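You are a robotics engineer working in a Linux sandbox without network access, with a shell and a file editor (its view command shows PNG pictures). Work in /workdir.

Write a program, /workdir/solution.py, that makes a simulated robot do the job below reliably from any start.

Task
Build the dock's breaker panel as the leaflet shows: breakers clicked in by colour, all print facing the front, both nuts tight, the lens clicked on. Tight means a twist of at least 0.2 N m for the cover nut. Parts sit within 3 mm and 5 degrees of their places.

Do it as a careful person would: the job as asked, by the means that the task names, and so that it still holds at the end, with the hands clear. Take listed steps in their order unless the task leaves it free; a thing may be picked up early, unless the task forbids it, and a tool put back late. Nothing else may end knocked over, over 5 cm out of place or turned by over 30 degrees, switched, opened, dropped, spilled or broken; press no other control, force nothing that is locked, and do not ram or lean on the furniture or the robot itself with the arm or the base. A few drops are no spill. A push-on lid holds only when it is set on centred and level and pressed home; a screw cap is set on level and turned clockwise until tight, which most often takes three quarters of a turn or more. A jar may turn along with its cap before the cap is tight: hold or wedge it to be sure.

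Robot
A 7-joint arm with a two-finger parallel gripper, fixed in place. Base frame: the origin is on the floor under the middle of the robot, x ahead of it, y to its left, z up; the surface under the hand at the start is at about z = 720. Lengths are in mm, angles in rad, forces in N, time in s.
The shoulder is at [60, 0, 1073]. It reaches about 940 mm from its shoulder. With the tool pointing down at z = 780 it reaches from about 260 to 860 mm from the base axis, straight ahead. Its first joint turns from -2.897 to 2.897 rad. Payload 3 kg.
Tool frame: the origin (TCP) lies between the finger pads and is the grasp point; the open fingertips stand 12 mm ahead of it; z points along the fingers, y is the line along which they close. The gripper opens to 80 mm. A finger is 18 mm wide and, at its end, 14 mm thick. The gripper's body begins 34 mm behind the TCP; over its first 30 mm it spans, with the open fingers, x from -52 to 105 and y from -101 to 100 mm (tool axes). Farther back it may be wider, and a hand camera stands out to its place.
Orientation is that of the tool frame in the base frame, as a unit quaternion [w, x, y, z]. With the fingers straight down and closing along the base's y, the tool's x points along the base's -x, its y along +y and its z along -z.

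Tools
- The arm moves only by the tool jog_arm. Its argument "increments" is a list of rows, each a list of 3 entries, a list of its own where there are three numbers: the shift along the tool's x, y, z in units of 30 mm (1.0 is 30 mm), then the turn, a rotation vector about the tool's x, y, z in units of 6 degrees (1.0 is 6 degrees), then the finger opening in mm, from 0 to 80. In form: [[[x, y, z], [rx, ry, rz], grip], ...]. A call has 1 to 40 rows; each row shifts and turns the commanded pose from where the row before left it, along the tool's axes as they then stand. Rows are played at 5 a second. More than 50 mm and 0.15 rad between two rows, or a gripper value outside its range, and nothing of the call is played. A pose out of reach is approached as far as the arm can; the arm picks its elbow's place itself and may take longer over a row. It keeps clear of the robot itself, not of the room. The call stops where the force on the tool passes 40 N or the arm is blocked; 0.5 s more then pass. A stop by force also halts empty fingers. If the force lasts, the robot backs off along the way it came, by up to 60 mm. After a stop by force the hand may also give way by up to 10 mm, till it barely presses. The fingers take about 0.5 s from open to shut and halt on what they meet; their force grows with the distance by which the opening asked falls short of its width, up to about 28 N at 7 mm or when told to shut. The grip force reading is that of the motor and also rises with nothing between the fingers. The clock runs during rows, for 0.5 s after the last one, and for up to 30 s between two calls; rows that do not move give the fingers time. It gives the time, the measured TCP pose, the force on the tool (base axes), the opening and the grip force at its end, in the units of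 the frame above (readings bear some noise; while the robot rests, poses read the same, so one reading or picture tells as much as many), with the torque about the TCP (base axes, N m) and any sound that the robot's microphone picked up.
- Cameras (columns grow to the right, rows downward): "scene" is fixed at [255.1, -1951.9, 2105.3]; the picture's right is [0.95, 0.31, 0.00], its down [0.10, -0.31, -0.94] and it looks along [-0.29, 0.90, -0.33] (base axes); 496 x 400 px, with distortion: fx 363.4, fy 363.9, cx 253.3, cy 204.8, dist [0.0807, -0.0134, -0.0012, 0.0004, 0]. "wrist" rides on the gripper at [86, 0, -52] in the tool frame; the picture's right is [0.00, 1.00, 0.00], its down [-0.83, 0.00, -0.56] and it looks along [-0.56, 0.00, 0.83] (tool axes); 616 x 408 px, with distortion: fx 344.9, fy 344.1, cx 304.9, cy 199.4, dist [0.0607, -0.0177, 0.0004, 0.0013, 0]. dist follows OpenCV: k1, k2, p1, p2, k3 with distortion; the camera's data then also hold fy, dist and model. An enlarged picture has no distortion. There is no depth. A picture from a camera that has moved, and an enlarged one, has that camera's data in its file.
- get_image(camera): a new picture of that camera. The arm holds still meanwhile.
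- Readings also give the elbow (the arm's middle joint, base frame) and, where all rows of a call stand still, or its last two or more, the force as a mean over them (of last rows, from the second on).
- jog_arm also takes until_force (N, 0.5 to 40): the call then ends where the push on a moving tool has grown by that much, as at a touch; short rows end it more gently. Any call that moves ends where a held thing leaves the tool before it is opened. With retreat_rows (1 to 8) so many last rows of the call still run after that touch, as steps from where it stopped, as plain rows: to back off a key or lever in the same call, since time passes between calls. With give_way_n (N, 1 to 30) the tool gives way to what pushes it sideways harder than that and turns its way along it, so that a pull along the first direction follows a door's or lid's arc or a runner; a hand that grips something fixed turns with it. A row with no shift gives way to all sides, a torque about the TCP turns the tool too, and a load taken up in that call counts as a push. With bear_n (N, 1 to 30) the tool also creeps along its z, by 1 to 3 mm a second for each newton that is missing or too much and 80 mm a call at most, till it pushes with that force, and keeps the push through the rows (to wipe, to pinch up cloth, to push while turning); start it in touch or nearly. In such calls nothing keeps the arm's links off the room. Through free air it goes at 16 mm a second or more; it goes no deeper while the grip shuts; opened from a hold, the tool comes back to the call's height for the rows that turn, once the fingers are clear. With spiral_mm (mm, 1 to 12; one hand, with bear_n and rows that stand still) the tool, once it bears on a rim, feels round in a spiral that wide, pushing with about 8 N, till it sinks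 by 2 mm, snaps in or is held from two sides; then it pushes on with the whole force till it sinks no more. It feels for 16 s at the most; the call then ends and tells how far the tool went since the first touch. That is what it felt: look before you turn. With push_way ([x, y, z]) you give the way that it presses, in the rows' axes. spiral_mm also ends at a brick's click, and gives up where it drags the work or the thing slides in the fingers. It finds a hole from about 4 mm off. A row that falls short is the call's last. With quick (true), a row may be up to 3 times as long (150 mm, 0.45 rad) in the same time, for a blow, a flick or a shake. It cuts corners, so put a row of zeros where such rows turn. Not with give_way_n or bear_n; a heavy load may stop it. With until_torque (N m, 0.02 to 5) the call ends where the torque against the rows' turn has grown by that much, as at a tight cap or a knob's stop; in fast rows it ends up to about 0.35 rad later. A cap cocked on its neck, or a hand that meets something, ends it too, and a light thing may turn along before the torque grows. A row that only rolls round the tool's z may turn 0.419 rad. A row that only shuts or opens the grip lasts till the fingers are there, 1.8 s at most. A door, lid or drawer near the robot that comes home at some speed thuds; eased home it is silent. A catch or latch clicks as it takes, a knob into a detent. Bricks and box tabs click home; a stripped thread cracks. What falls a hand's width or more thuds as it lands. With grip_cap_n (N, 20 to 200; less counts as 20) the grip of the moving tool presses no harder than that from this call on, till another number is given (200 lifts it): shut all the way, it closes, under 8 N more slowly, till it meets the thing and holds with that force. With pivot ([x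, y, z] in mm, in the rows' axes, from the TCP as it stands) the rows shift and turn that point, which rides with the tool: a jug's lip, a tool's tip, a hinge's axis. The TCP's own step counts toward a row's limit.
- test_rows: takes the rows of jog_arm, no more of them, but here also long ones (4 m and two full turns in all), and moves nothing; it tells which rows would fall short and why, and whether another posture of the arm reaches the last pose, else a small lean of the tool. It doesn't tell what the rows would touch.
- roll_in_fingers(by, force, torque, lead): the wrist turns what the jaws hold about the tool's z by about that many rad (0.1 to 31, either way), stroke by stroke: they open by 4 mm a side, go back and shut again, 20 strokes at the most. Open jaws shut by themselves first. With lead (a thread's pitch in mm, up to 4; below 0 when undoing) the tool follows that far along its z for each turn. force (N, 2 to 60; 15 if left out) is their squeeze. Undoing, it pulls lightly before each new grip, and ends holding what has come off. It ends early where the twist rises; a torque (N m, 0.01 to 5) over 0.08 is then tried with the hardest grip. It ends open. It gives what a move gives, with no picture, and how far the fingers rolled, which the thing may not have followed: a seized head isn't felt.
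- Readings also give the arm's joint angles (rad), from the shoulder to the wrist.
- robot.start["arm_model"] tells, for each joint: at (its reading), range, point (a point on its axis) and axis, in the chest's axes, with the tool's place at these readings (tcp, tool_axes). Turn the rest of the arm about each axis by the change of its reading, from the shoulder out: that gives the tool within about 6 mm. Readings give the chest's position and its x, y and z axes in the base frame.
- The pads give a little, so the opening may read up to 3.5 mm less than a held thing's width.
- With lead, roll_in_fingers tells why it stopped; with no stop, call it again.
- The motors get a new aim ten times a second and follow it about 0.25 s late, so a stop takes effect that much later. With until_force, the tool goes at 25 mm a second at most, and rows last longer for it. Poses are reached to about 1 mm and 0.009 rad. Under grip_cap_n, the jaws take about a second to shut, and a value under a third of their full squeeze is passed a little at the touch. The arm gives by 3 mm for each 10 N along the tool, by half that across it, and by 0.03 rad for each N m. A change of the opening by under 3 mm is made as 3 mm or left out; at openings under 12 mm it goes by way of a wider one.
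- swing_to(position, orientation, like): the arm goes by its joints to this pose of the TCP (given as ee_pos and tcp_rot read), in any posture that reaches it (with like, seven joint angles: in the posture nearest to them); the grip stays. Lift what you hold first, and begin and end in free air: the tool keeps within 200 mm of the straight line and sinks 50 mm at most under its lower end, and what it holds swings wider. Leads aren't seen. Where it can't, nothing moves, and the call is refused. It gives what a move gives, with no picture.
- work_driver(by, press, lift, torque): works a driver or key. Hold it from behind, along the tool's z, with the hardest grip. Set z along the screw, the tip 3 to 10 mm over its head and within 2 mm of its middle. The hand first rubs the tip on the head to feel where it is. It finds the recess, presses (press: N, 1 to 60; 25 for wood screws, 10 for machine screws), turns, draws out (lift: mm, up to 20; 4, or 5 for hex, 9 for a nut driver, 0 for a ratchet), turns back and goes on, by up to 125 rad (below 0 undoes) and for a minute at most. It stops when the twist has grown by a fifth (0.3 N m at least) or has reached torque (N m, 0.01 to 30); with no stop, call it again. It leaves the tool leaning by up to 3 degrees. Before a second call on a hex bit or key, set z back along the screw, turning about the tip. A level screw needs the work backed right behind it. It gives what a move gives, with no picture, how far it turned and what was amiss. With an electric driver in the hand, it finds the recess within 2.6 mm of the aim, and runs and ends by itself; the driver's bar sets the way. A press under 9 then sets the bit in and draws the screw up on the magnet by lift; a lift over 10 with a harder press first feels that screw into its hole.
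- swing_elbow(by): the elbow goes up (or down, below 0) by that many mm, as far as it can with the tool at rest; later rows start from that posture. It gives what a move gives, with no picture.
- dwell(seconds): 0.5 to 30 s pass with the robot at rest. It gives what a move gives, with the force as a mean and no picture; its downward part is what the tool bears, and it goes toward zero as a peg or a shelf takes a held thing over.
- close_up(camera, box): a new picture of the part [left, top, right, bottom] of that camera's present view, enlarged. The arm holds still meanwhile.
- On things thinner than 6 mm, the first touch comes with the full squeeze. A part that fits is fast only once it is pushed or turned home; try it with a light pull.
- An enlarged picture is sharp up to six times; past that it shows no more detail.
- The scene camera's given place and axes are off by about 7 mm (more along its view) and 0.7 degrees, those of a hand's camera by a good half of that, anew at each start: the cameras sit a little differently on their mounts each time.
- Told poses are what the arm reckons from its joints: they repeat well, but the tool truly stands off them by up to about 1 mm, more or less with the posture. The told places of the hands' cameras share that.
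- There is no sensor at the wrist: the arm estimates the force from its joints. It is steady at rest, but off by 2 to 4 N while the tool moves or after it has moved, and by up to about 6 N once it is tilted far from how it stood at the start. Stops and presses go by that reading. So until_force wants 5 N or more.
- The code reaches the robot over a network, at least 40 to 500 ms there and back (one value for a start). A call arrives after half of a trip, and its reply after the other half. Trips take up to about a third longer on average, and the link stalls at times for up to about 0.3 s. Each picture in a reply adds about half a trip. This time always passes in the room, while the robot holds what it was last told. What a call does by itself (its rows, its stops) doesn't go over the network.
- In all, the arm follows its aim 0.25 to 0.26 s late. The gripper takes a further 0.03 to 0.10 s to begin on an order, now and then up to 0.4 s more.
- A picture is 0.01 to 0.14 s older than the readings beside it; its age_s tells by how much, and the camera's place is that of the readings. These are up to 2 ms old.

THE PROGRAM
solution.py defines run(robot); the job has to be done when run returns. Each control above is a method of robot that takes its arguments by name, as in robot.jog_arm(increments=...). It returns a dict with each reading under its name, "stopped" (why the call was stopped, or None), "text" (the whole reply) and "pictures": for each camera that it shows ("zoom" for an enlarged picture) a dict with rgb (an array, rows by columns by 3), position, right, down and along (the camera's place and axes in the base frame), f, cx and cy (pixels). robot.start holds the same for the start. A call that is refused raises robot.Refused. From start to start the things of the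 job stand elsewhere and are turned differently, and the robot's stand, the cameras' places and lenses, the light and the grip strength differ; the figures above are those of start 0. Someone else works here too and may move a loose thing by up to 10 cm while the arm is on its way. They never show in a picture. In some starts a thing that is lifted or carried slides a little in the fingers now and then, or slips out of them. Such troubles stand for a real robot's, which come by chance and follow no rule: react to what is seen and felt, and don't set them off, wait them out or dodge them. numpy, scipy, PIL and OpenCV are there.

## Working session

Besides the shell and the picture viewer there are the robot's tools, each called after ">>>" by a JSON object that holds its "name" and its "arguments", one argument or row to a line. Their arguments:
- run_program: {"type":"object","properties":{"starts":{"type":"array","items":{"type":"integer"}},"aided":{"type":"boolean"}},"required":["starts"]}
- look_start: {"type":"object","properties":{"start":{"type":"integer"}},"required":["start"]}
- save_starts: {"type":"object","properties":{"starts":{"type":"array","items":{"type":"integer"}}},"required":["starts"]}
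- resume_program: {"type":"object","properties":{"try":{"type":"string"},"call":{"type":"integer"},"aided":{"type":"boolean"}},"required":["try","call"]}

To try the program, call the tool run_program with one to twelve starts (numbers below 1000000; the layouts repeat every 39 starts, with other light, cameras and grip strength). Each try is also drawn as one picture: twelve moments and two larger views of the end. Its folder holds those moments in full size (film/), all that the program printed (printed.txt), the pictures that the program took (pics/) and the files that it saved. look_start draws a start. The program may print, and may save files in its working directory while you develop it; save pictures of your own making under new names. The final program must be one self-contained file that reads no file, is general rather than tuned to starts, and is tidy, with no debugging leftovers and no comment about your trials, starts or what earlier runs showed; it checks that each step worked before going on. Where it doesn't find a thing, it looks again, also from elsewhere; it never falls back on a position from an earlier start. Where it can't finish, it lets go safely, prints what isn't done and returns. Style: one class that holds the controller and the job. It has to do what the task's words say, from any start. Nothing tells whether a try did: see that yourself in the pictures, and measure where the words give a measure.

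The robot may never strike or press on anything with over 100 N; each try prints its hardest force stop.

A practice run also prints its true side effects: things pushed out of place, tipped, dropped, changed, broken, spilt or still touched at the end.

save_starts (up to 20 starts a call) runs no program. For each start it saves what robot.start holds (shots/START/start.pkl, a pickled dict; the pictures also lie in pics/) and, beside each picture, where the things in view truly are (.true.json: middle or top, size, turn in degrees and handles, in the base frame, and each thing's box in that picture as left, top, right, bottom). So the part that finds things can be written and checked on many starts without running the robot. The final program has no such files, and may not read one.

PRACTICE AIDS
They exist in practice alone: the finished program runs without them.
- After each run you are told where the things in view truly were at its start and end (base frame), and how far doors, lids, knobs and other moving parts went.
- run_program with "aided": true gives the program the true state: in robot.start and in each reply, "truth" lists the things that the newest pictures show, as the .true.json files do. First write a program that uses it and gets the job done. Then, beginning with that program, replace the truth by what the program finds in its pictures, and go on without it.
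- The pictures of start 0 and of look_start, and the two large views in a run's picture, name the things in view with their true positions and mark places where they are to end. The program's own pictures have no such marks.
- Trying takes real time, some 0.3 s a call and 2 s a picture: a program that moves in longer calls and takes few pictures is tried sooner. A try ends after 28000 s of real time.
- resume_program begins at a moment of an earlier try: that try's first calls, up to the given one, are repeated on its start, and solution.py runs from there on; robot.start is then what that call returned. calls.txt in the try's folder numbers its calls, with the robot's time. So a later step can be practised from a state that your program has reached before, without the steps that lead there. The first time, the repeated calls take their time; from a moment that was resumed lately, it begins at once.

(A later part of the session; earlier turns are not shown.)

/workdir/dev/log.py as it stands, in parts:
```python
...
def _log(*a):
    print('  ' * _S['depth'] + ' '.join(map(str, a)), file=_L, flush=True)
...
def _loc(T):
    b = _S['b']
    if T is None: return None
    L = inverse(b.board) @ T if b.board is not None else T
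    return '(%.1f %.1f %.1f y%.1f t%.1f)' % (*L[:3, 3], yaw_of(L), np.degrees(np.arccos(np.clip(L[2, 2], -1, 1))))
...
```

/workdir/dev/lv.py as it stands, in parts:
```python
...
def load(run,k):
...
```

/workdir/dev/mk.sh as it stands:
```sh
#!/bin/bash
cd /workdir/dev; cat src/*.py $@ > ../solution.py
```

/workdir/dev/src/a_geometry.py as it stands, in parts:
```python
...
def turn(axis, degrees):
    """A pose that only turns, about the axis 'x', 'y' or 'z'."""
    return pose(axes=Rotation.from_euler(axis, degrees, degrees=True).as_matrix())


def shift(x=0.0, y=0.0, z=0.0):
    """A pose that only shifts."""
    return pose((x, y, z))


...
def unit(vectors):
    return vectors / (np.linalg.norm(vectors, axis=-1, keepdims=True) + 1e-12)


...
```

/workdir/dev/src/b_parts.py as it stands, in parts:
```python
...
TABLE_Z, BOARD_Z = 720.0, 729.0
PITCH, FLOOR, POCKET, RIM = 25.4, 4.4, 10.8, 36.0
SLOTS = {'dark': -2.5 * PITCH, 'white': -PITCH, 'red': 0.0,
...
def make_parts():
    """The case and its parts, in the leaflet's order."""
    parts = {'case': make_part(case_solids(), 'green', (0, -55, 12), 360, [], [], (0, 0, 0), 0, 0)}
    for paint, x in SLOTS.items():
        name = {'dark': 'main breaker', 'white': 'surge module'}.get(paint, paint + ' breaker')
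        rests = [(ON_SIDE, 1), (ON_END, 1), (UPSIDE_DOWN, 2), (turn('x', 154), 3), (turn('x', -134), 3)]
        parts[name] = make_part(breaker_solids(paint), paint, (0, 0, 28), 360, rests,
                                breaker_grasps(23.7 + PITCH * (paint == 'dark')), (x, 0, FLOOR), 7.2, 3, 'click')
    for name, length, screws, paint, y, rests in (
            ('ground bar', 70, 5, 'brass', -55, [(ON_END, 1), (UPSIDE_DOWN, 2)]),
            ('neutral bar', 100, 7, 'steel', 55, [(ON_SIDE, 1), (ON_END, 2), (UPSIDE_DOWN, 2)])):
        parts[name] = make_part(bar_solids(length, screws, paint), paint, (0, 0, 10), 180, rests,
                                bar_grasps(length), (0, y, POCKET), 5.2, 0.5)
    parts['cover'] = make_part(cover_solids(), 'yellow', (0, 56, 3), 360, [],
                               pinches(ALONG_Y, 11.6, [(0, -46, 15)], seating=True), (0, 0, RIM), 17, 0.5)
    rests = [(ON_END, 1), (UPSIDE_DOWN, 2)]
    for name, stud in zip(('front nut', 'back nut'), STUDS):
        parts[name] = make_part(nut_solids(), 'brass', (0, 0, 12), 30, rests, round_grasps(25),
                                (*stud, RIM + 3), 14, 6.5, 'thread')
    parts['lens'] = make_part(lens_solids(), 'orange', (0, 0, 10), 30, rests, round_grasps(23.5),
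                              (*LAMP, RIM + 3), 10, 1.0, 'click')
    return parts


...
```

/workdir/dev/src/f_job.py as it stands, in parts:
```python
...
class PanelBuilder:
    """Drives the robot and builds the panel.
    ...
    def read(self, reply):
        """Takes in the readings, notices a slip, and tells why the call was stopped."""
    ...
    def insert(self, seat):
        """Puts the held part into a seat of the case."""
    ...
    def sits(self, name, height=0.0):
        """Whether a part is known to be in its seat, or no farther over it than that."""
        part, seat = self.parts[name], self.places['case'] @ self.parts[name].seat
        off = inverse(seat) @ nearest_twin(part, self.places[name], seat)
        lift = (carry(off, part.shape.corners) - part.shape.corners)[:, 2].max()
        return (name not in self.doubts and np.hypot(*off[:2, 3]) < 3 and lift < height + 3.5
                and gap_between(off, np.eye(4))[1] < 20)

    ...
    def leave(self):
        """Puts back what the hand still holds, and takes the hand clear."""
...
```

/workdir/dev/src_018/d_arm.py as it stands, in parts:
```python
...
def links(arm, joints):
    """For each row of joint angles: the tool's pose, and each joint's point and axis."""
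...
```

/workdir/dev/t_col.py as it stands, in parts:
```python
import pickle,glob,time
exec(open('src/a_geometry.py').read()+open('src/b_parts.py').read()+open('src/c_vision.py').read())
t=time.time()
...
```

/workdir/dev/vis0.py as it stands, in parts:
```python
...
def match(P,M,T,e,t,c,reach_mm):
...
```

```bash
cd /workdir/dev && python - <<'EOF'
p='src/b_parts.py'; s=open(p).read()
s=s.replace("25.4, 4.4, 10.8, 36.0","25.4, 4.4, 12.0, 36.0").replace("(0, y, POCKET), 5.2, 0.5)","(0, y, POCKET), 4, 0)")
open(p,'w').write(s)
p='src/f_job.py'; s=open(p).read()
s=s.replace("lift < height + 3.5","lift < height + 2.5")
open(p,'w').write(s)
EOF
cat > drop.py <<'EOF'

# ---- stress harness
_R = dict(rng=None, n={}, moved=False)
_sw = PanelBuilder.swing
def _sw2(self, target, joints):
    if _R['rng'] is None: _R['rng'] = np.random.default_rng(int(self.robot.start['pictures']['wrist']['rgb'].sum()) % 100000)
    r = _R['rng']
    if self.load and _R['n'].get(self.load.name, 0) < 1 and r.random() < _P(self.load.name):
        _R['n'][self.load.name] = 1; f = r.random(); last = np.array(joints); first = np.array(self.reply['joint angles'])
        _sw(self, links(self.arm, (first + f * (last - first))[None])[0][0], first + f * (last - first))
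        d = unit(self.tool[:3, :3].T @ ((target[:3, 3] - self.tool[:3, 3]) * (1, 1, 0))) * r.uniform(0, .6)
        _log('DROP', self.load.name, 'f=%.2f' % f, _loc(self.tool @ self.load.held)); w = min(80, self.load.width + 6)
        self.robot.jog_arm(increments=[[list(d), [0, 0, 0], 0], [list(d), [0, 0, 0], w], [list(d), [0, 0, 0], w], [list(d), [0, 0, 0], w]])
        self.robot.jog_arm(increments=[[[0, 0, 0], [0, 0, 0], w]] * 3)
        self.read(self.robot.jog_arm(increments=[[[0, 0, 0], [0, 0, 0], 0]]))
    return _sw(self, target, joints)
PanelBuilder.swing = _sw2
def _P(name): return 0.35 if 'breaker' in name or 'surge' in name else 0.8
def _tight(self, name): self.snapped = True
PanelBuilder.tighten = _tight
_inst = PanelBuilder.install
def _inst2(self, name):
    r = _R['rng']
    if not _R['moved'] and r.random() < 0.1:
        _R['moved'] = True; C = self.places['case']; a = r.uniform(0, 6.28)
        self.places['case'] = shift(50 * np.cos(a), 50 * np.sin(a)) @ C @ turn('z', r.uniform(-10, 10)); _log('FAKE case moved')
    try: _inst(self, name)
    except RuntimeError as e: print('FAILED', name, e); self.leave()
PanelBuilder.install = _inst2
EOF
python - <<'EOF'
p='/workdir/dev/drop.py'; s=open(p).read()
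s+='''_nm = PanelBuilder.next_move
def _nm2(self, name, whim):
    if whim > 3.2: raise RuntimeError('too many mishaps')
    return _nm(self, name, whim)
PanelBuilder.next_move = _nm2
'''
open(p,'w').write(s)
EOF
./mk.sh log.py drop.py && python -c "import sys; sys.path.insert(0,'..'); import solution" && rm -f log.txt; OMP_NUM_THREADS=1 python t_plan.py "range(0,39,2)" > /tmp/a0 & OMP_NUM_THREADS=1 python t_plan.py "range(1,39,2)" > /tmp/a1; wait; cat /tmp/a0 /tmp/a1 | grep -c .; grep FAIL /tmp/a0 /tmp/a1
```

```text
39
```

>>> {"name": "run_program", "arguments": {
  "starts": [100,101,102,103,104,105]
}}

```text
start 100: the program ran to its end; ended at 1819 s after 991 calls; force stops 0; side effects: none; picture: runs/023_start100/film.png
truly, at the start (base frame, mm): neutral bar middle [349.0, 749.0, 737.0], turned -18.0 degrees; ground bar middle [537.0, 600.0, 737.0], turned -52.0 degrees; panel cover middle [739.0, 286.0, 752.0], turned -45.0 degrees; double breaker middle [294.0, 687.0, 753.0], turned 20.0 degrees; surge module middle [281.0, 487.0, 739.0], turned -135.0 degrees; red breaker middle [214.0, 631.0, 753.0], turned -45.0 degrees; yellow breaker middle [334.0, 642.0, 753.0], turned -45.0 degrees; blue breaker middle [263.0, 581.0, 753.0], turned -45.0 degrees; green breaker middle [378.0, 598.0, 753.0], turned -45.0 degrees; cover nut middle [698.0, 146.0, 737.0], turned -45.0 degrees; cover nut middle [648.0, 196.0, 737.0], turned -45.0 degrees; lamp lens middle [599.0, 245.0, 737.0], turned -45.0 degrees; dock panel case middle [499.0, 442.0, 756.0], turned -45.0 degrees; dock panel parts board middle [527.0, 456.0, 729.0], turned -45.0 degrees
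truly, at the end (base frame, mm): ground bar middle [459.0, 405.0, 748.0], turned 135.0 degrees; panel cover middle [704.0, 329.0, 769.0], turned -45.0 degrees; double breaker middle [437.0, 502.0, 765.0], turned -14.0 degrees; surge module middle [480.0, 462.0, 754.0], turned -45.0 degrees; red breaker middle [498.0, 445.0, 758.0], turned -45.0 degrees; yellow breaker middle [516.0, 427.0, 758.0], turned -45.0 degrees; blue breaker middle [534.0, 409.0, 758.0], turned -45.0 degrees; green breaker middle [548.0, 475.0, 773.0], turned -51.0 degrees; cover nut middle [764.0, 239.0, 743.0], turned -116.0 degrees; cover nut middle [385.0, 477.0, 782.0], turned -127.0 degrees; lamp lens middle [552.0, 392.0, 745.0], turned 155.0 degrees; yellow t-shirt middle [876.0, 508.0, 726.0], its own corners (two of the hem, then the upper outer ends) [[670.0, 538.0, 722.0], [906.0, 303.0, 722.0], [909.0, 444.0, 725.0], [815.0, 545.0, 725.0]], the middle of its top edge [805.0, 437.0, 726.0], 52% lying open; dock panel parts board middle [527.0, 457.0, 729.0], turned -45.0 degrees; dock panel case middle [498.0, 445.0, 756.0], turned -45.0 degrees
truly, parts that move: moth block drawer slides from 0 (shut) to 270 (open) mm: 0 at the start, 0 to 0 on the way, 0 at the end; soap bar drawer slides from 0 (shut) to 270 (open) mm: 0 at the start, 0 to 0 on the way, 0 at the end
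Beginning anew with the main breaker: it slipped out of the fingers.
FAILED main breaker the main breaker is not to be seen
Beginning anew with the surge module: it slipped out of the fingers.
Beginning anew with the surge module: things are not where they were.
Beginning anew with the green breaker: it slipped out of the fingers.
FAILED green breaker the green breaker is not to be seen
Beginning anew with the neutral bar: it slipped out of the fingers.
Beginning anew with the neutral bar: no grasp reaches it.
Beginning anew with the neutral bar: things are not where they were.
Beginning anew with the neutral bar: no grasp reaches it.
Beginning anew with the neutral bar: it does not find its way in.
Beginning anew with the neutral bar: it slipped out of the fingers.
Beginning anew with the neutral bar: it does not find its way in.
FAILED neutral bar too many mishaps
Beginning anew with the cover: it slipped out of the fingers.
FAILED cover the cover is not to be seen
Beginning anew with the front nut: it slipped out of the fingers.
Beginning anew with the front nut: the fingers met something.
Beginning anew with the back nut: it slipped out of the fingers.
Beginning anew with the back nut: it does not find its way in.
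Beginning anew with the back nut: the case is not where it was.
Beginning anew with the back nut: it does not find its way in.
Beginning anew with the back nut: the fingers met something.
Beginning anew with the back nut: it does not find its way in.
Beginning anew with the back nut: the fingers met something.
FAILED back nut too many mishaps
Beginning anew with the lens: it slipped out of the fingers.
FAILED lens the lens is not to be seen
The panel is built.

start 101: the program ran to its end; ended at 1492 s after 792 calls; force stops 1, the hardest at 40 N; side effects: none; picture: runs/023_start101/film.png
truly, at the start (base frame, mm): neutral bar middle [385.0, 787.0, 737.0], turned -149.0 degrees; ground bar middle [548.0, 657.0, 737.0], turned -111.0 degrees; panel cover middle [810.0, 286.0, 752.0], turned -45.0 degrees; double breaker middle [350.0, 697.0, 753.0], turned -45.0 degrees; surge module middle [364.0, 509.0, 741.0], turned -99.0 degrees; red breaker middle [284.0, 631.0, 753.0], turned -45.0 degrees; yellow breaker middle [409.0, 650.0, 741.0], turned -8.0 degrees; blue breaker middle [316.0, 581.0, 741.0], turned 126.0 degrees; green breaker middle [449.0, 598.0, 753.0], turned -45.0 degrees; cover nut middle [769.0, 146.0, 737.0], turned -45.0 degrees; cover nut middle [719.0, 196.0, 737.0], turned -45.0 degrees; lamp lens middle [670.0, 245.0, 737.0], turned -45.0 degrees; dock panel case middle [569.0, 442.0, 756.0], turned -45.0 degrees; dock panel parts board middle [598.0, 456.0, 729.0], turned -45.0 degrees
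truly, at the end (base frame, mm): panel cover middle [597.0, 433.0, 794.0], turned -44.0 degrees; double breaker middle [525.0, 488.0, 758.0], turned -45.0 degrees; surge module middle [552.0, 461.0, 755.0], turned -45.0 degrees; red breaker middle [570.0, 443.0, 758.0], turned -45.0 degrees; yellow breaker middle [588.0, 425.0, 758.0], turned -45.0 degrees; blue breaker middle [606.0, 407.0, 758.0], turned -45.0 degrees; green breaker middle [624.0, 389.0, 758.0], turned -45.0 degrees; cover nut middle [501.0, 443.0, 788.0], turned -132.0 degrees; cover nut middle [727.0, 323.0, 742.0], turned 135.0 degrees; lamp lens middle [585.0, 404.0, 792.0], turned -58.0 degrees; dock panel case middle [570.0, 443.0, 756.0], turned -45.0 degrees; dock panel parts board middle [598.0, 457.0, 729.0], turned -45.0 degrees; yellow t-shirt middle [946.0, 508.0, 726.0], its own corners (two of the hem, then the upper outer ends) [[741.0, 538.0, 722.0], [976.0, 303.0, 722.0], [980.0, 444.0, 725.0], [886.0, 545.0, 725.0]], the middle of its top edge [876.0, 437.0, 726.0], 52% lying open
truly, parts that move: backup power button slides from 0 (shut) to 4 (open) mm: -0 at the start, -0 to -0 on the way, -0 at the end; moth block drawer slides from 0 (shut) to 270 (open) mm: 0 at the start, 0 to 0 on the way, 0 at the end; soap bar drawer slides from 0 (shut) to 270 (open) mm: 0 at the start, 0 to 0 on the way, 0 at the end
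Beginning anew with the surge module: it slipped out of the fingers.
Beginning anew with the yellow breaker: it slipped out of the fingers.
Beginning anew with the yellow breaker: things are not where they were.
Beginning anew with the yellow breaker: things are not where they were.
Beginning anew with the yellow breaker: it slipped out of the fingers.
Beginning anew with the green breaker: it slipped out of the fingers.
Beginning anew with the neutral bar: it slipped out of the fingers.
Beginning anew with the neutral bar: it is not in its seat.
Beginning anew with the neutral bar: no grasp reaches it.
Beginning anew with the neutral bar: no grasp reaches it.
Beginning anew with the neutral bar: no grasp reaches it.
Beginning anew with the neutral bar: no grasp reaches it.
Beginning anew with the neutral bar: no grasp reaches it.
FAILED neutral bar too many mishaps
Beginning anew with the cover: it slipped out of the fingers.
FAILED cover the cover is not to be seen
Beginning anew with the front nut: it slipped out of the fingers.
FAILED front nut the front nut is not to be seen
Beginning anew with the back nut: it slipped out of the fingers.
FAILED back nut the back nut is not to be seen
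Beginning anew with the lens: it slipped out of the fingers.
Beginning anew with the lens: no grasp reaches it.
Beginning anew with the lens: no grasp reaches it.
Beginning anew with the lens: no grasp reaches it.
Beginning anew with the lens: no grasp reaches it.
Beginning anew with the lens: no grasp reaches it.
Beginning anew with the lens: no grasp reaches it.
FAILED lens too many mishaps
The panel is built.

start 102: the program ran to its end; ended at 1838 s after 879 calls; force stops 0; side effects: none; picture: runs/023_start102/film.png
truly, at the start (base frame, mm): neutral bar middle [354.0, 777.0, 737.0], turned -57.0 degrees; ground bar middle [611.0, 577.0, 737.0], turned 130.0 degrees; panel cover middle [774.0, 322.0, 752.0], turned -45.0 degrees; double breaker middle [315.0, 732.0, 753.0], turned -45.0 degrees; surge module middle [348.0, 567.0, 750.0], turned -45.0 degrees; yellow breaker middle [383.0, 687.0, 741.0], turned -84.0 degrees; blue breaker middle [298.0, 617.0, 753.0], turned -45.0 degrees; green breaker middle [414.0, 633.0, 753.0], turned -45.0 degrees; cover nut middle [733.0, 182.0, 737.0], turned -45.0 degrees; cover nut middle [684.0, 231.0, 737.0], turned -45.0 degrees; lamp lens middle [634.0, 281.0, 737.0], turned -45.0 degrees; dock panel case middle [534.0, 477.0, 756.0], turned -45.0 degrees; dock panel parts board middle [562.0, 491.0, 729.0], turned -45.0 degrees
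truly, at the end (base frame, mm): panel cover middle [636.0, 414.0, 789.0], turned -19.0 degrees; yellow breaker middle [553.0, 462.0, 758.0], turned -45.0 degrees; blue breaker middle [571.0, 444.0, 758.0], turned -45.0 degrees; green breaker middle [589.0, 426.0, 758.0], turned -45.0 degrees; cover nut middle [641.0, 346.0, 741.0], turned -72.0 degrees; lamp lens middle [615.0, 142.0, 732.0], turned -12.0 degrees; dock panel case middle [536.0, 480.0, 756.0], turned -45.0 degrees; dock panel parts board middle [563.0, 492.0, 729.0], turned -45.0 degrees
truly, parts that move: moth block drawer slides from 0 (shut) to 270 (open) mm: 0 at the start, 0 to 0 on the way, 0 at the end; soap bar drawer slides from 0 (shut) to 270 (open) mm: 0 at the start, 0 to 0 on the way, 0 at the end
Beginning anew with the red breaker: it slipped out of the fingers.
Beginning anew with the yellow breaker: it slipped out of the fingers.
Beginning anew with the ground bar: it slipped out of the fingers.
Beginning anew with the ground bar: it slipped out of the fingers.
Beginning anew with the neutral bar: it slipped out of the fingers.
Beginning anew with the neutral bar: no grasp reaches it.
FAILED neutral bar the neutral bar is not to be seen
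Beginning anew with the cover: it slipped out of the fingers.
FAILED cover the cover is not to be seen
Beginning anew with the front nut: it slipped out of the fingers.
FAILED front nut the front nut is not to be seen
Beginning anew with the back nut: it slipped out of the fingers.
Beginning anew with the back nut: things are not where they were.
Beginning anew with the back nut: the fingers met something.
Beginning anew with the back nut: the fingers met something.
Beginning anew with the back nut: the fingers met something.
Beginning anew with the back nut: the fingers met something.
Beginning anew with the back nut: the fingers met something.
FAILED back nut too many mishaps
Beginning anew with the lens: it does not find its way in.
Beginning anew with the lens: it slipped out of the fingers.
Beginning anew with the lens: no grasp reaches it.
Beginning anew with the lens: no grasp reaches it.
Beginning anew with the lens: no grasp reaches it.
Beginning anew with the lens: no grasp reaches it.
Beginning anew with the lens: no grasp reaches it.
FAILED lens too many mishaps
The panel is built.

start 103: the program ran to its end; ended at 1564 s after 903 calls; force stops 1, the hardest at 40 N; side effects: none; picture: runs/023_start103/film.png
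truly, at the start (base frame, mm): neutral bar middle [382.0, 700.0, 737.0], turned -45.0 degrees; ground bar middle [548.0, 583.0, 737.0], turned 151.0 degrees; panel cover middle [774.0, 251.0, 752.0], turned -45.0 degrees; double breaker middle [315.0, 661.0, 753.0], turned -45.0 degrees; surge module middle [184.0, 534.0, 732.0], turned 91.0 degrees; red breaker middle [249.0, 595.0, 753.0], turned -45.0 degrees; yellow breaker middle [369.0, 607.0, 753.0], turned -45.0 degrees; blue breaker middle [299.0, 546.0, 753.0], turned -45.0 degrees; green breaker middle [414.0, 562.0, 753.0], turned -45.0 degrees; cover nut middle [733.0, 111.0, 737.0], turned -45.0 degrees; cover nut middle [673.0, 172.0, 737.0], turned -15.0 degrees; lamp lens middle [627.0, 230.0, 737.0], turned 169.0 degrees; dock panel case middle [534.0, 406.0, 756.0], turned -45.0 degrees; dock panel parts board middle [562.0, 421.0, 729.0], turned -45.0 degrees
truly, at the end (base frame, mm): neutral bar middle [573.0, 446.0, 748.0], turned 135.0 degrees; ground bar middle [496.0, 368.0, 748.0], turned -44.0 degrees; panel cover middle [782.0, 239.0, 752.0], turned -44.0 degrees; double breaker middle [490.0, 452.0, 758.0], turned -45.0 degrees; surge module middle [358.0, 639.0, 741.0], turned 136.0 degrees; red breaker middle [535.0, 407.0, 758.0], turned -45.0 degrees; yellow breaker middle [553.0, 389.0, 758.0], turned -45.0 degrees; blue breaker middle [531.0, 440.0, 768.0], turned -45.0 degrees; green breaker middle [557.0, 307.0, 757.0], turned -126.0 degrees; cover nut middle [422.0, 440.0, 782.0], turned -126.0 degrees; cover nut middle [647.0, 374.0, 782.0], turned -121.0 degrees; lamp lens middle [618.0, 394.0, 747.0], turned 53.0 degrees; dock panel case middle [535.0, 407.0, 756.0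], turned -45.0 degrees; dock panel parts board middle [563.0, 421.0, 729.0], turned -45.0 degrees; yellow t-shirt middle [911.0, 472.0, 726.0], its own corners (two of the hem, then the upper outer ends) [[706.0, 502.0, 722.0], [941.0, 267.0, 722.0], [944.0, 409.0, 725.0], [851.0, 509.0, 725.0]], the middle of its top edge [840.0, 402.0, 726.0], 52% lying open; dock panel leaflet middle [609.0, 754.0, 853.0], turned -46.0 degrees
truly, parts that move: moth block drawer slides from 0 (shut) to 270 (open) mm: 0 at the start, 0 to 0 on the way, 0 at the end; soap bar drawer slides from 0 (shut) to 270 (open) mm: 0 at the start, 0 to 0 on the way, 0 at the end
Beginning anew with the surge module: it slipped out of the fingers.
FAILED surge module the surge module is not to be seen
Beginning anew with the red breaker: it slipped out of the fingers.
Beginning anew with the yellow breaker: it slipped out of the fingers.
Beginning anew with the blue breaker: the case is not where it was.
Beginning anew with the blue breaker: it slipped out of the fingers.
FAILED blue breaker the blue breaker is not to be seen
Beginning anew with the green breaker: it slipped out of the fingers.
FAILED green breaker the green breaker is not to be seen
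Beginning anew with the neutral bar: it slipped out of the fingers.
Beginning anew with the neutral bar: it does not find its way in.
Beginning anew with the cover: the case is not where it was.
Beginning anew with the cover: it slipped out of the fingers.
Beginning anew with the cover: it does not find its way in.
Beginning anew with the cover: it does not find its way in.
Beginning anew with the cover: the case is not where it was.
Beginning anew with the cover: the case is not where it was.
Beginning anew with the cover: it does not find its way in.
FAILED cover too many mishaps
Beginning anew with the back nut: it slipped out of the fingers.
Beginning anew with the lens: it slipped out of the fingers.
Beginning anew with the lens: things are not where they were.
FAILED lens the lens is not to be seen
The panel is built.

start 104: the program ran to its end; ended at 1260 s after 778 calls; force stops 5, the hardest at 45 N; side effects: none; picture: runs/023_start104/film.png
truly, at the start (base frame, mm): neutral bar middle [390.0, 723.0, 737.0], turned 13.0 degrees; ground bar middle [448.0, 682.0, 737.0], turned 23.0 degrees; panel cover middle [739.0, 286.0, 752.0], turned -45.0 degrees; double breaker middle [256.0, 700.0, 753.0], turned -99.0 degrees; surge module middle [313.0, 532.0, 750.0], turned -45.0 degrees; red breaker middle [214.0, 631.0, 753.0], turned -45.0 degrees; yellow breaker middle [334.0, 642.0, 753.0], turned -45.0 degrees; blue breaker middle [245.0, 590.0, 741.0], turned -97.0 degrees; green breaker middle [378.0, 597.0, 753.0], turned -45.0 degrees; cover nut middle [694.0, 124.0, 737.0], turned -61.0 degrees; cover nut middle [648.0, 196.0, 737.0], turned -45.0 degrees; lamp lens middle [599.0, 245.0, 737.0], turned -45.0 degrees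; dock panel case middle [499.0, 442.0, 756.0], turned -45.0 degrees; dock panel parts board middle [527.0, 456.0, 729.0], turned -45.0 degrees
truly, at the end (base frame, mm): neutral bar middle [388.0, 734.0, 735.0], turned 17.0 degrees; ground bar middle [461.0, 406.0, 748.0], turned -45.0 degrees; panel cover middle [648.0, 364.0, 775.0], turned -46.0 degrees; double breaker middle [455.0, 489.0, 758.0], turned -45.0 degrees; surge module middle [482.0, 462.0, 754.0], turned -45.0 degrees; red breaker middle [500.0, 443.0, 758.0], turned -45.0 degrees; yellow breaker middle [517.0, 425.0, 758.0], turned -45.0 degrees; blue breaker middle [526.0, 352.0, 760.0], turned 29.0 degrees; green breaker middle [541.0, 412.0, 766.0], turned -45.0 degrees; cover nut middle [387.0, 477.0, 782.0], turned -118.0 degrees; cover nut middle [702.0, 313.0, 741.0], turned -123.0 degrees; lamp lens middle [465.0, 552.0, 741.0], turned -111.0 degrees; dock panel parts board middle [527.0, 457.0, 729.0], turned -45.0 degrees; dock panel case middle [500.0, 443.0, 756.0], turned -45.0 degrees; yellow t-shirt middle [876.0, 508.0, 726.0], its own corners (two of the hem, then the upper outer ends) [[670.0, 538.0, 722.0], [906.0, 302.0, 722.0], [909.0, 444.0, 725.0], [815.0, 545.0, 725.0]], the middle of its top edge [805.0, 437.0, 726.0], 52% lying open
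truly, parts that move: moth block drawer slides from 0 (shut) to 270 (open) mm: 0 at the start, 0 to 0 on the way, 0 at the end; soap bar drawer slides from 0 (shut) to 270 (open) mm: 0 at the start, 0 to 0 on the way, 0 at the end
Beginning anew with the surge module: it slipped out of the fingers.
Beginning anew with the yellow breaker: it slipped out of the fingers.
Beginning anew with the blue breaker: it slipped out of the fingers.
FAILED blue breaker the blue breaker is not to be seen
Beginning anew with the green breaker: it slipped out of the fingers.
Beginning anew with the green breaker: it does not find its way in.
Beginning anew with the green breaker: it slipped out of the fingers.
FAILED green breaker the green breaker is not to be seen
Beginning anew with the ground bar: it slipped out of the fingers.
Beginning anew with the neutral bar: it slipped out of the fingers.
Beginning anew with the neutral bar: no grasp reaches it.
Beginning anew with the neutral bar: no grasp reaches it.
Beginning anew with the neutral bar: no grasp reaches it.
Beginning anew with the neutral bar: no grasp reaches it.
Beginning anew with the neutral bar: no grasp reaches it.
Beginning anew with the neutral bar: no grasp reaches it.
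FAILED neutral bar too many mishaps
Beginning anew with the cover: it slipped out of the fingers.
FAILED cover the cover is not to be seen
Beginning anew with the back nut: it slipped out of the fingers.
FAILED back nut the back nut is not to be seen
Beginning anew with the lens: the fingers met something.
Beginning anew with the lens: it does not find its way in.
Beginning anew with the lens: it slipped out of the fingers.
FAILED lens the lens is not to be seen
The panel is built.

start 105: the program ran to its end; ended at 2098 s after 1054 calls; force stops 0; side effects: none; picture: runs/023_start105/film.png
truly, at the start (base frame, mm): neutral bar middle [434.0, 680.0, 737.0], turned -125.0 degrees; ground bar middle [458.0, 633.0, 737.0], turned -137.0 degrees; panel cover middle [774.0, 251.0, 752.0], turned -45.0 degrees; double breaker middle [315.0, 661.0, 753.0], turned -45.0 degrees; surge module middle [289.0, 428.0, 732.0], turned 78.0 degrees; red breaker middle [249.0, 595.0, 753.0], turned -45.0 degrees; yellow breaker middle [369.0, 607.0, 753.0], turned -45.0 degrees; blue breaker middle [299.0, 566.0, 741.0], turned -62.0 degrees; green breaker middle [414.0, 562.0, 753.0], turned -45.0 degrees; cover nut middle [733.0, 111.0, 737.0], turned -45.0 degrees; cover nut middle [684.0, 160.0, 737.0], turned -45.0 degrees; lamp lens middle [634.0, 210.0, 737.0], turned -45.0 degrees
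truly, at the end (base frame, mm): neutral bar middle [548.0, 460.0, 751.0], turned 110.0 degrees; ground bar middle [473.0, 373.0, 750.0], turned 135.0 degrees; panel cover middle [664.0, 336.0, 779.0], turned -52.0 degrees; double breaker middle [455.0, 464.0, 765.0], turned 135.0 degrees; surge module middle [516.0, 425.0, 754.0], turned -45.0 degrees; red breaker middle [569.0, 389.0, 753.0], turned -114.0 degrees; yellow breaker middle [355.0, 555.0, 741.0], turned -135.0 degrees; blue breaker middle [324.0, 534.0, 753.0], turned 31.0 degrees; green breaker middle [588.0, 353.0, 758.0], turned -45.0 degrees; cover nut middle [733.0, 111.0, 737.0], turned -45.0 degrees; cover nut middle [684.0, 161.0, 737.0], turned -45.0 degrees; lamp lens middle [634.0, 210.0, 737.0], turned -45.0 degrees; dock panel case middle [534.0, 407.0, 756.0], turned -45.0 degrees
truly, parts that move: soap bar drawer slides from 0 (shut) to 270 (open) mm: 0 at the start, 0 to 0 on the way, 0 at the end; moth block drawer slides from 0 (shut) to 270 (open) mm: 0 at the start, 0 to 0 on the way, 0 at the end
Beginning anew with the main breaker: it slipped out of the fingers.
FAILED main breaker the main breaker is not to be seen
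Beginning anew with the surge module: it slipped out of the fingers.
Beginning anew with the red breaker: it slipped out of the fingers.
FAILED red breaker the red breaker is not to be seen
Beginning anew with the yellow breaker: it slipped out of the fingers.
Beginning anew with the yellow breaker: it slipped out of the fingers.
Beginning anew with the yellow breaker: it slipped out of the fingers.
Beginning anew with the yellow breaker: it slipped out of the fingers.
FAILED yellow breaker the yellow breaker is not to be seen
Beginning anew with the blue breaker: it does not find its way in.
Beginning anew with the blue breaker: it slipped out of the fingers.
Beginning anew with the blue breaker: it slipped out of the fingers.
Beginning anew with the blue breaker: it does not find its way in.
Beginning anew with the blue breaker: it does not find its way in.
Beginning anew with the blue breaker: it does not find its way in.
Beginning anew with the blue breaker: it does not find its way in.
FAILED blue breaker too many mishaps
Beginning anew with the green breaker: the fingers met something.
Beginning anew with the green breaker: it slipped out of the fingers.
Beginning anew with the ground bar: it slipped out of the fingers.
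FAILED ground bar the ground bar is not to be seen
Beginning anew with the neutral bar: the fingers missed it.
Beginning anew with the neutral bar: it slipped out of the fingers.
Beginning anew with the neutral bar: no grasp reaches it.
FAILED neutral bar the neutral bar is not to be seen
Beginning anew with the cover: it slipped out of the fingers.
FAILED cover the case is not to be seen
FAILED front nut the case is not to be seen
FAILED back nut the case is not to be seen
FAILED lens the case is not to be seen
The panel is built.
```

```bash
cd /workdir; cat > dev/drops.py <<'EOF'
import sys,glob,re
for f in sorted(glob.glob(f'/workdir/runs/{sys.argv[1]}*/log.txt')):
    L=open(f).read().split('\n'); v=0
    for i,l in enumerate(L):
        m=re.match(r'\s*v(\d+) ',l)
        if m: v=int(m[1])
        if 'DROP' in l or 'left the tool' in l and not any('DROP' in x for x in L[i-2:i]):
            loc=[x.strip() for x in L[i+1:i+9] if ' locate ' in x][:2]
            print(f.split('start')[1][:3],l.strip()[:70].replace('the held thing left the tool','REAL'),'=>',' || '.join(re.sub(r'locate \w+( \w+)? (?=\d)','',x) for x in loc))
EOF
python dev/drops.py 023
```

```text
100 DROP main breaker f=0.90 (-85.8 8.4 66.2 y6.2 t0.1) => v37 0.28 (-53.2 161.3 55.1 y-166.9 t169.9) || v37 0.15 (-11.7 -76.1 37.6 y91.2 t0.4)
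100 DROP surge module f=0.64 (-263.9 -163.1 44.2 y-119.3 t32.4) => v55 0.72 (-311.8 -165.4 3.8 y-123.8 t90.4)
100 DROP green breaker f=0.73 (6.6 18.9 79.9 y-0.0 t0.2) => v79 0.13 (4.8 88.3 -1.1 y44.2 t4.5) || v79 0.13 (41.4 47.1 48.0 y94.0 t89.9)
100 DROP neutral bar f=0.66 (163.4 10.5 76.4 y-20.5 t0.3) => v104 0.35 (13.9 -99.5 0.0 y179.9 t0.5) || v104 0.50 (155.0 16.0 29.5 y-41.5 t85.3)
100 ! REAL  (396.6 -193.6 82.2 y-91.6 t180.0) op 0 => v120 0.57 (393.8 -190.8 -8.9 y88.1 t0.9)
100 DROP cover f=0.19 (223.7 63.0 92.1 y-0.0 t0.1) => v129 0.25 (207.0 67.7 10.7 y-3.8 t0.4) || v129 0.09 (197.7 4.0 18.3 y-163.6 t0.2)
100 DROP front nut f=0.24 (186.6 -39.5 83.8 y56.8 t0.2) => v149 0.62 (173.1 -40.7 0.1 y55.4 t0.1)
100 DROP back nut f=0.82 (151.0 42.3 95.6 y13.2 t1.0) => v161 0.33 (253.3 134.7 0.1 y64.2 t0.1) || v161 0.22 (225.3 185.2 -4.3 y42.4 t1.8)
100 DROP lens f=0.38 (105.1 -1.7 87.4 y41.3 t0.2) => v225 0.35 (88.2 178.9 9.2 y-90.4 t74.4) || v225 0.39 (-82.1 -48.2 66.8 y-25.3 t90.0)
101 DROP surge module f=0.52 (-306.0 -160.6 84.9 y41.8 t90.2) => v41 0.62 (-339.0 -179.3 4.2 y67.2 t90.2)
101 ! REAL  (148.6 -75.1 127.5 y-73.2 t179.9) op 0 => v58 0.63 (210.2 -67.1 39.7 y125.0 t132.4)
101 DROP yellow breaker f=0.01 (326.3 -191.0 93.3 y29.7 t88.8) => v67 0.54 (219.3 -76.8 0.4 y-136.8 t0.3)
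101 ! stopped in row 3: REAL  (-195.5 25.5 65.1 y1 => v80 0.57 (-194.1 25.8 0.8 y0.5 t0.2)
101 DROP neutral bar f=0.25 (-278.8 120.7 74.5 y57.2 t2.4) => v92 0.50 (-254.7 116.5 -0.1 y57.4 t0.5)
101 DROP cover f=0.87 (32.9 19.0 96.6 y-0.0 t0.0) => v112 0.19 (26.3 30.7 10.5 y0.3 t0.3) || v112 0.15 (19.8 31.5 36.6 y5.3 t0.0)
101 DROP front nut f=0.99 (-97.4 -52.1 99.2 y1.4 t0.4) => v141 0.28 (-125.6 -69.9 12.1 y-90.0 t77.5) || v141 0.16 (-115.0 -41.5 49.6 y-89.9 t89.8)
101 DROP back nut f=0.66 (170.9 22.1 92.0 y15.5 t0.1) => v175 0.29 (196.4 27.2 0.3 y48.7 t0.1) || v175 0.24 (232.9 178.9 0.3 y47.5 t0.0)
101 DROP lens f=0.63 (46.2 33.3 92.4 y145.0 t1.5) => v209 0.31 (201.6 26.4 0.4 y80.9 t0.0) || v209 0.22 (73.2 156.1 26.7 y-65.1 t166.1)
102 DROP red breaker f=0.22 (-264.0 -38.9 81.3 y0.3 t0.3) => v74 0.55 (-305.5 -21.2 12.7 y-87.2 t90.0)
102 DROP yellow breaker f=0.73 (-386.6 -129.2 79.6 y53.3 t90.3) => v85 0.65 (-402.2 -158.5 4.3 y40.9 t91.7)
102 ! REAL  (-14.6 122.0 97.6 y-91.0 t174.5) op 8. => v105 0.70 (-15.1 124.8 -0.4 y177.4 t0.3)
102 ! stopped in row 3: REAL  (-15.2 125.3 35.1 y- => v108 0.67 (-15.5 125.4 -0.3 y177.7 t0.2)
102 DROP neutral bar f=0.80 (-61.8 77.4 72.6 y177.7 t1.1) => v116 0.80 (-5.2 -90.4 -3.5 y1.5 t89.3)
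102 DROP cover f=0.66 (88.5 40.2 94.3 y0.1 t0.1) => v150 0.20 (91.5 46.4 10.5 y-0.0 t0.3) || v150 0.12 (101.1 25.9 36.3 y14.8 t0.0)
102 DROP front nut f=0.36 (139.0 -35.0 87.6 y28.7 t0.4) => v168 0.32 (96.4 132.1 -0.0 y29.0 t0.0) || v168 0.22 (110.7 70.5 35.9 y58.4 t0.0)
102 DROP back nut f=0.78 (162.5 38.6 94.4 y16.7 t0.2) => v202 0.49 (147.7 44.6 0.2 y50.8 t0.1)
102 DROP lens f=0.83 (165.1 -34.6 75.9 y76.7 t0.2) => v253 0.74 (299.3 -186.8 2.6 y-146.9 t90.0)
103 DROP surge module f=0.77 (-248.0 51.4 175.7 y-73.3 t63.0) => v41 0.17 (-127.6 178.4 -8.9 y-89.8 t0.1) || v41 0.20 (-126.8 177.5 0.2 y-90.0 t0.2)
103 DROP red breaker f=0.58 (-145.4 -4.9 79.9 y-0.2 t0.2) => v63 0.60 (-140.7 -3.9 13.0 y-99.5 t90.0)
103 DROP yellow breaker f=0.01 (-254.6 25.4 80.2 y1.0 t0.7) => v76 0.65 (-216.9 80.9 11.7 y162.7 t89.7)
103 DROP blue breaker f=0.25 (-13.7 36.6 79.2 y6.5 t0.2) => v88 0.49 (0.2 1.0 -1.1 y0.0 t0.1) moved 50.3 8 || v90 0.00 None
103 DROP green breaker f=0.65 (-20.1 22.8 80.2 y-9.9 t0.3) => v108 0.16 (52.3 -74.9 -0.3 y83.8 t0.1) || v108 0.19 (63.6 -86.7 73.3 y3.5 t132.7)
103 DROP neutral bar f=0.48 (-161.3 103.0 76.1 y94.5 t0.3) => v131 0.48 (-140.8 99.2 -1.1 y94.5 t0.2)
103 DROP cover f=0.98 (275.8 61.6 77.6 y0.1 t0.1) => v148 0.50 (0.3 1.2 -0.5 y0.0 t0.1) moved 0.5 0 || v150 0.70 (292.7 56.5 9.4 y0.3 t0.1)
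103 DROP back nut f=0.51 (189.2 3.0 89.7 y37.1 t0.3) => v190 0.21 (239.7 167.7 0.2 y69.0 t0.1) || v190 0.64 (181.7 6.6 13.1 y66.6 t0.2)
103 DROP lens f=0.40 (88.5 2.1 87.4 y60.3 t0.1) => v199 0.21 (104.4 173.7 -3.3 y53.2 t2.6) || v199 0.50 (-94.8 -55.3 54.6 y72.0 t0.0)
104 ! stopped in row 4: REAL  (-194.6 -67.4 65.9 y => v48 0.63 (-193.7 -68.9 1.2 y-0.1 t0.4)
104 ! stopped in row 3: REAL  (-258.6 25.8 65.4 y0 => v59 0.56 (-257.2 24.9 1.2 y1.5 t0.4)
104 DROP blue breaker f=0.60 (48.5 14.9 112.5 y32.7 t77.4) => v67 0.00 None || v67 0.00 None
104 ! stopped in row 3: REAL  (-193.7 24.5 126.9 y => v85 0.49 (-192.5 25.8 0.5 y0.2 t0.3)
104 DROP green breaker f=0.92 (56.8 7.3 82.1 y0.0 t0.1) => v94 0.00 None || v94 0.00 None
104 DROP ground bar f=0.18 (-167.0 121.4 80.6 y56.0 t0.1) => v112 0.78 (-153.3 107.4 0.6 y55.8 t0.6)
104 DROP cover f=0.32 (168.0 52.7 92.6 y0.7 t0.3) => v135 0.25 (155.0 57.4 10.5 y-6.0 t0.2) || v135 0.09 (210.7 1.6 17.9 y175.9 t0.3)
104 DROP back nut f=0.58 (185.3 11.1 90.8 y19.0 t0.1) => v161 0.25 (232.9 52.8 0.9 y47.8 t0.1) || v161 0.25 (216.4 181.1 14.5 y11.1 t94.8)
104 DROP lens f=0.98 (-87.8 53.3 99.8 y1.5 t0.2) => v212 0.19 (-128.9 -81.7 11.9 y48.0 t90.1) || v212 0.30 (-104.5 -56.0 55.9 y38.6 t0.0)
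105 DROP main breaker f=1.00 (-63.5 -0.3 64.6 y-0.2 t0.2) => v37 0.17 (-17.4 -96.4 49.2 y-179.2 t179.6) || v37 0.16 (29.5 171.8 0.1 y0.5 t0.5)
105 DROP surge module f=0.15 (-168.4 -12.0 165.3 y-103.8 t83.9) => v55 0.56 (-146.7 115.0 12.7 y121.8 t89.6)
105 DROP red breaker f=0.97 (-11.6 1.2 79.7 y0.1 t0.2) => v70 0.00 None || v70 0.00 None
105 ! REAL  (-161.6 -28.6 126.1 y-131.9 t179.8) op => v90 0.50 (-199.3 -41.6 0.3 y60.9 t0.4)
105 DROP yellow breaker f=0.40 (-113.4 -15.8 80.2 y36.6 t0.4) => v93 0.68 (-152.7 -36.1 12.3 y-174.4 t90.1)
105 ! stopped in row 3: REAL  (-169.5 -43.8 95.1 y => v96 0.65 (-154.1 -37.6 12.3 y18.8 t89.7)
105 ! REAL  (-249.0 -64.4 126.1 y72.6 t179.7) op 0 => v103 0.29 (-213.7 2.9 19.8 y89.5 t97.8) || v103 0.18 (-205.2 3.8 36.1 y62.8 t90.1)
105 ! stopped in row 4: REAL  (-399.8 -175.0 55.7  => v133 0.51 (-398.2 -174.2 -8.8 y126.1 t0.3)
105 DROP blue breaker f=0.41 (-240.2 -58.5 81.8 y75.1 t0.2) => v136 0.47 (-238.0 -57.9 0.1 y74.4 t0.4)
105 DROP green breaker f=0.50 (-345.7 -47.8 85.7 y57.9 t89.8) => v166 0.64 (-348.0 -50.4 12.8 y-63.8 t90.4)
105 DROP ground bar f=0.78 (-38.1 -5.1 74.1 y19.4 t0.2) => v177 0.23 (14.7 -77.8 5.8 y0.0 t89.9) || v177 0.23 (30.3 -82.2 33.8 y180.0 t5.5)
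105 DROP neutral bar f=0.88 (-35.4 73.6 73.0 y13.6 t0.1) => v204 0.38 (21.0 -94.4 -0.1 y179.9 t0.3) || v204 0.18 (9.8 -71.3 36.1 y166.9 t0.1)
105 DROP cover f=0.54 (150.6 47.4 94.6 y-4.2 t0.2) => v253 0.24 (136.9 50.4 10.8 y-11.5 t0.5) || v253 0.16 (-3.3 -6.7 37.3 y-179.9 t0.5)
```

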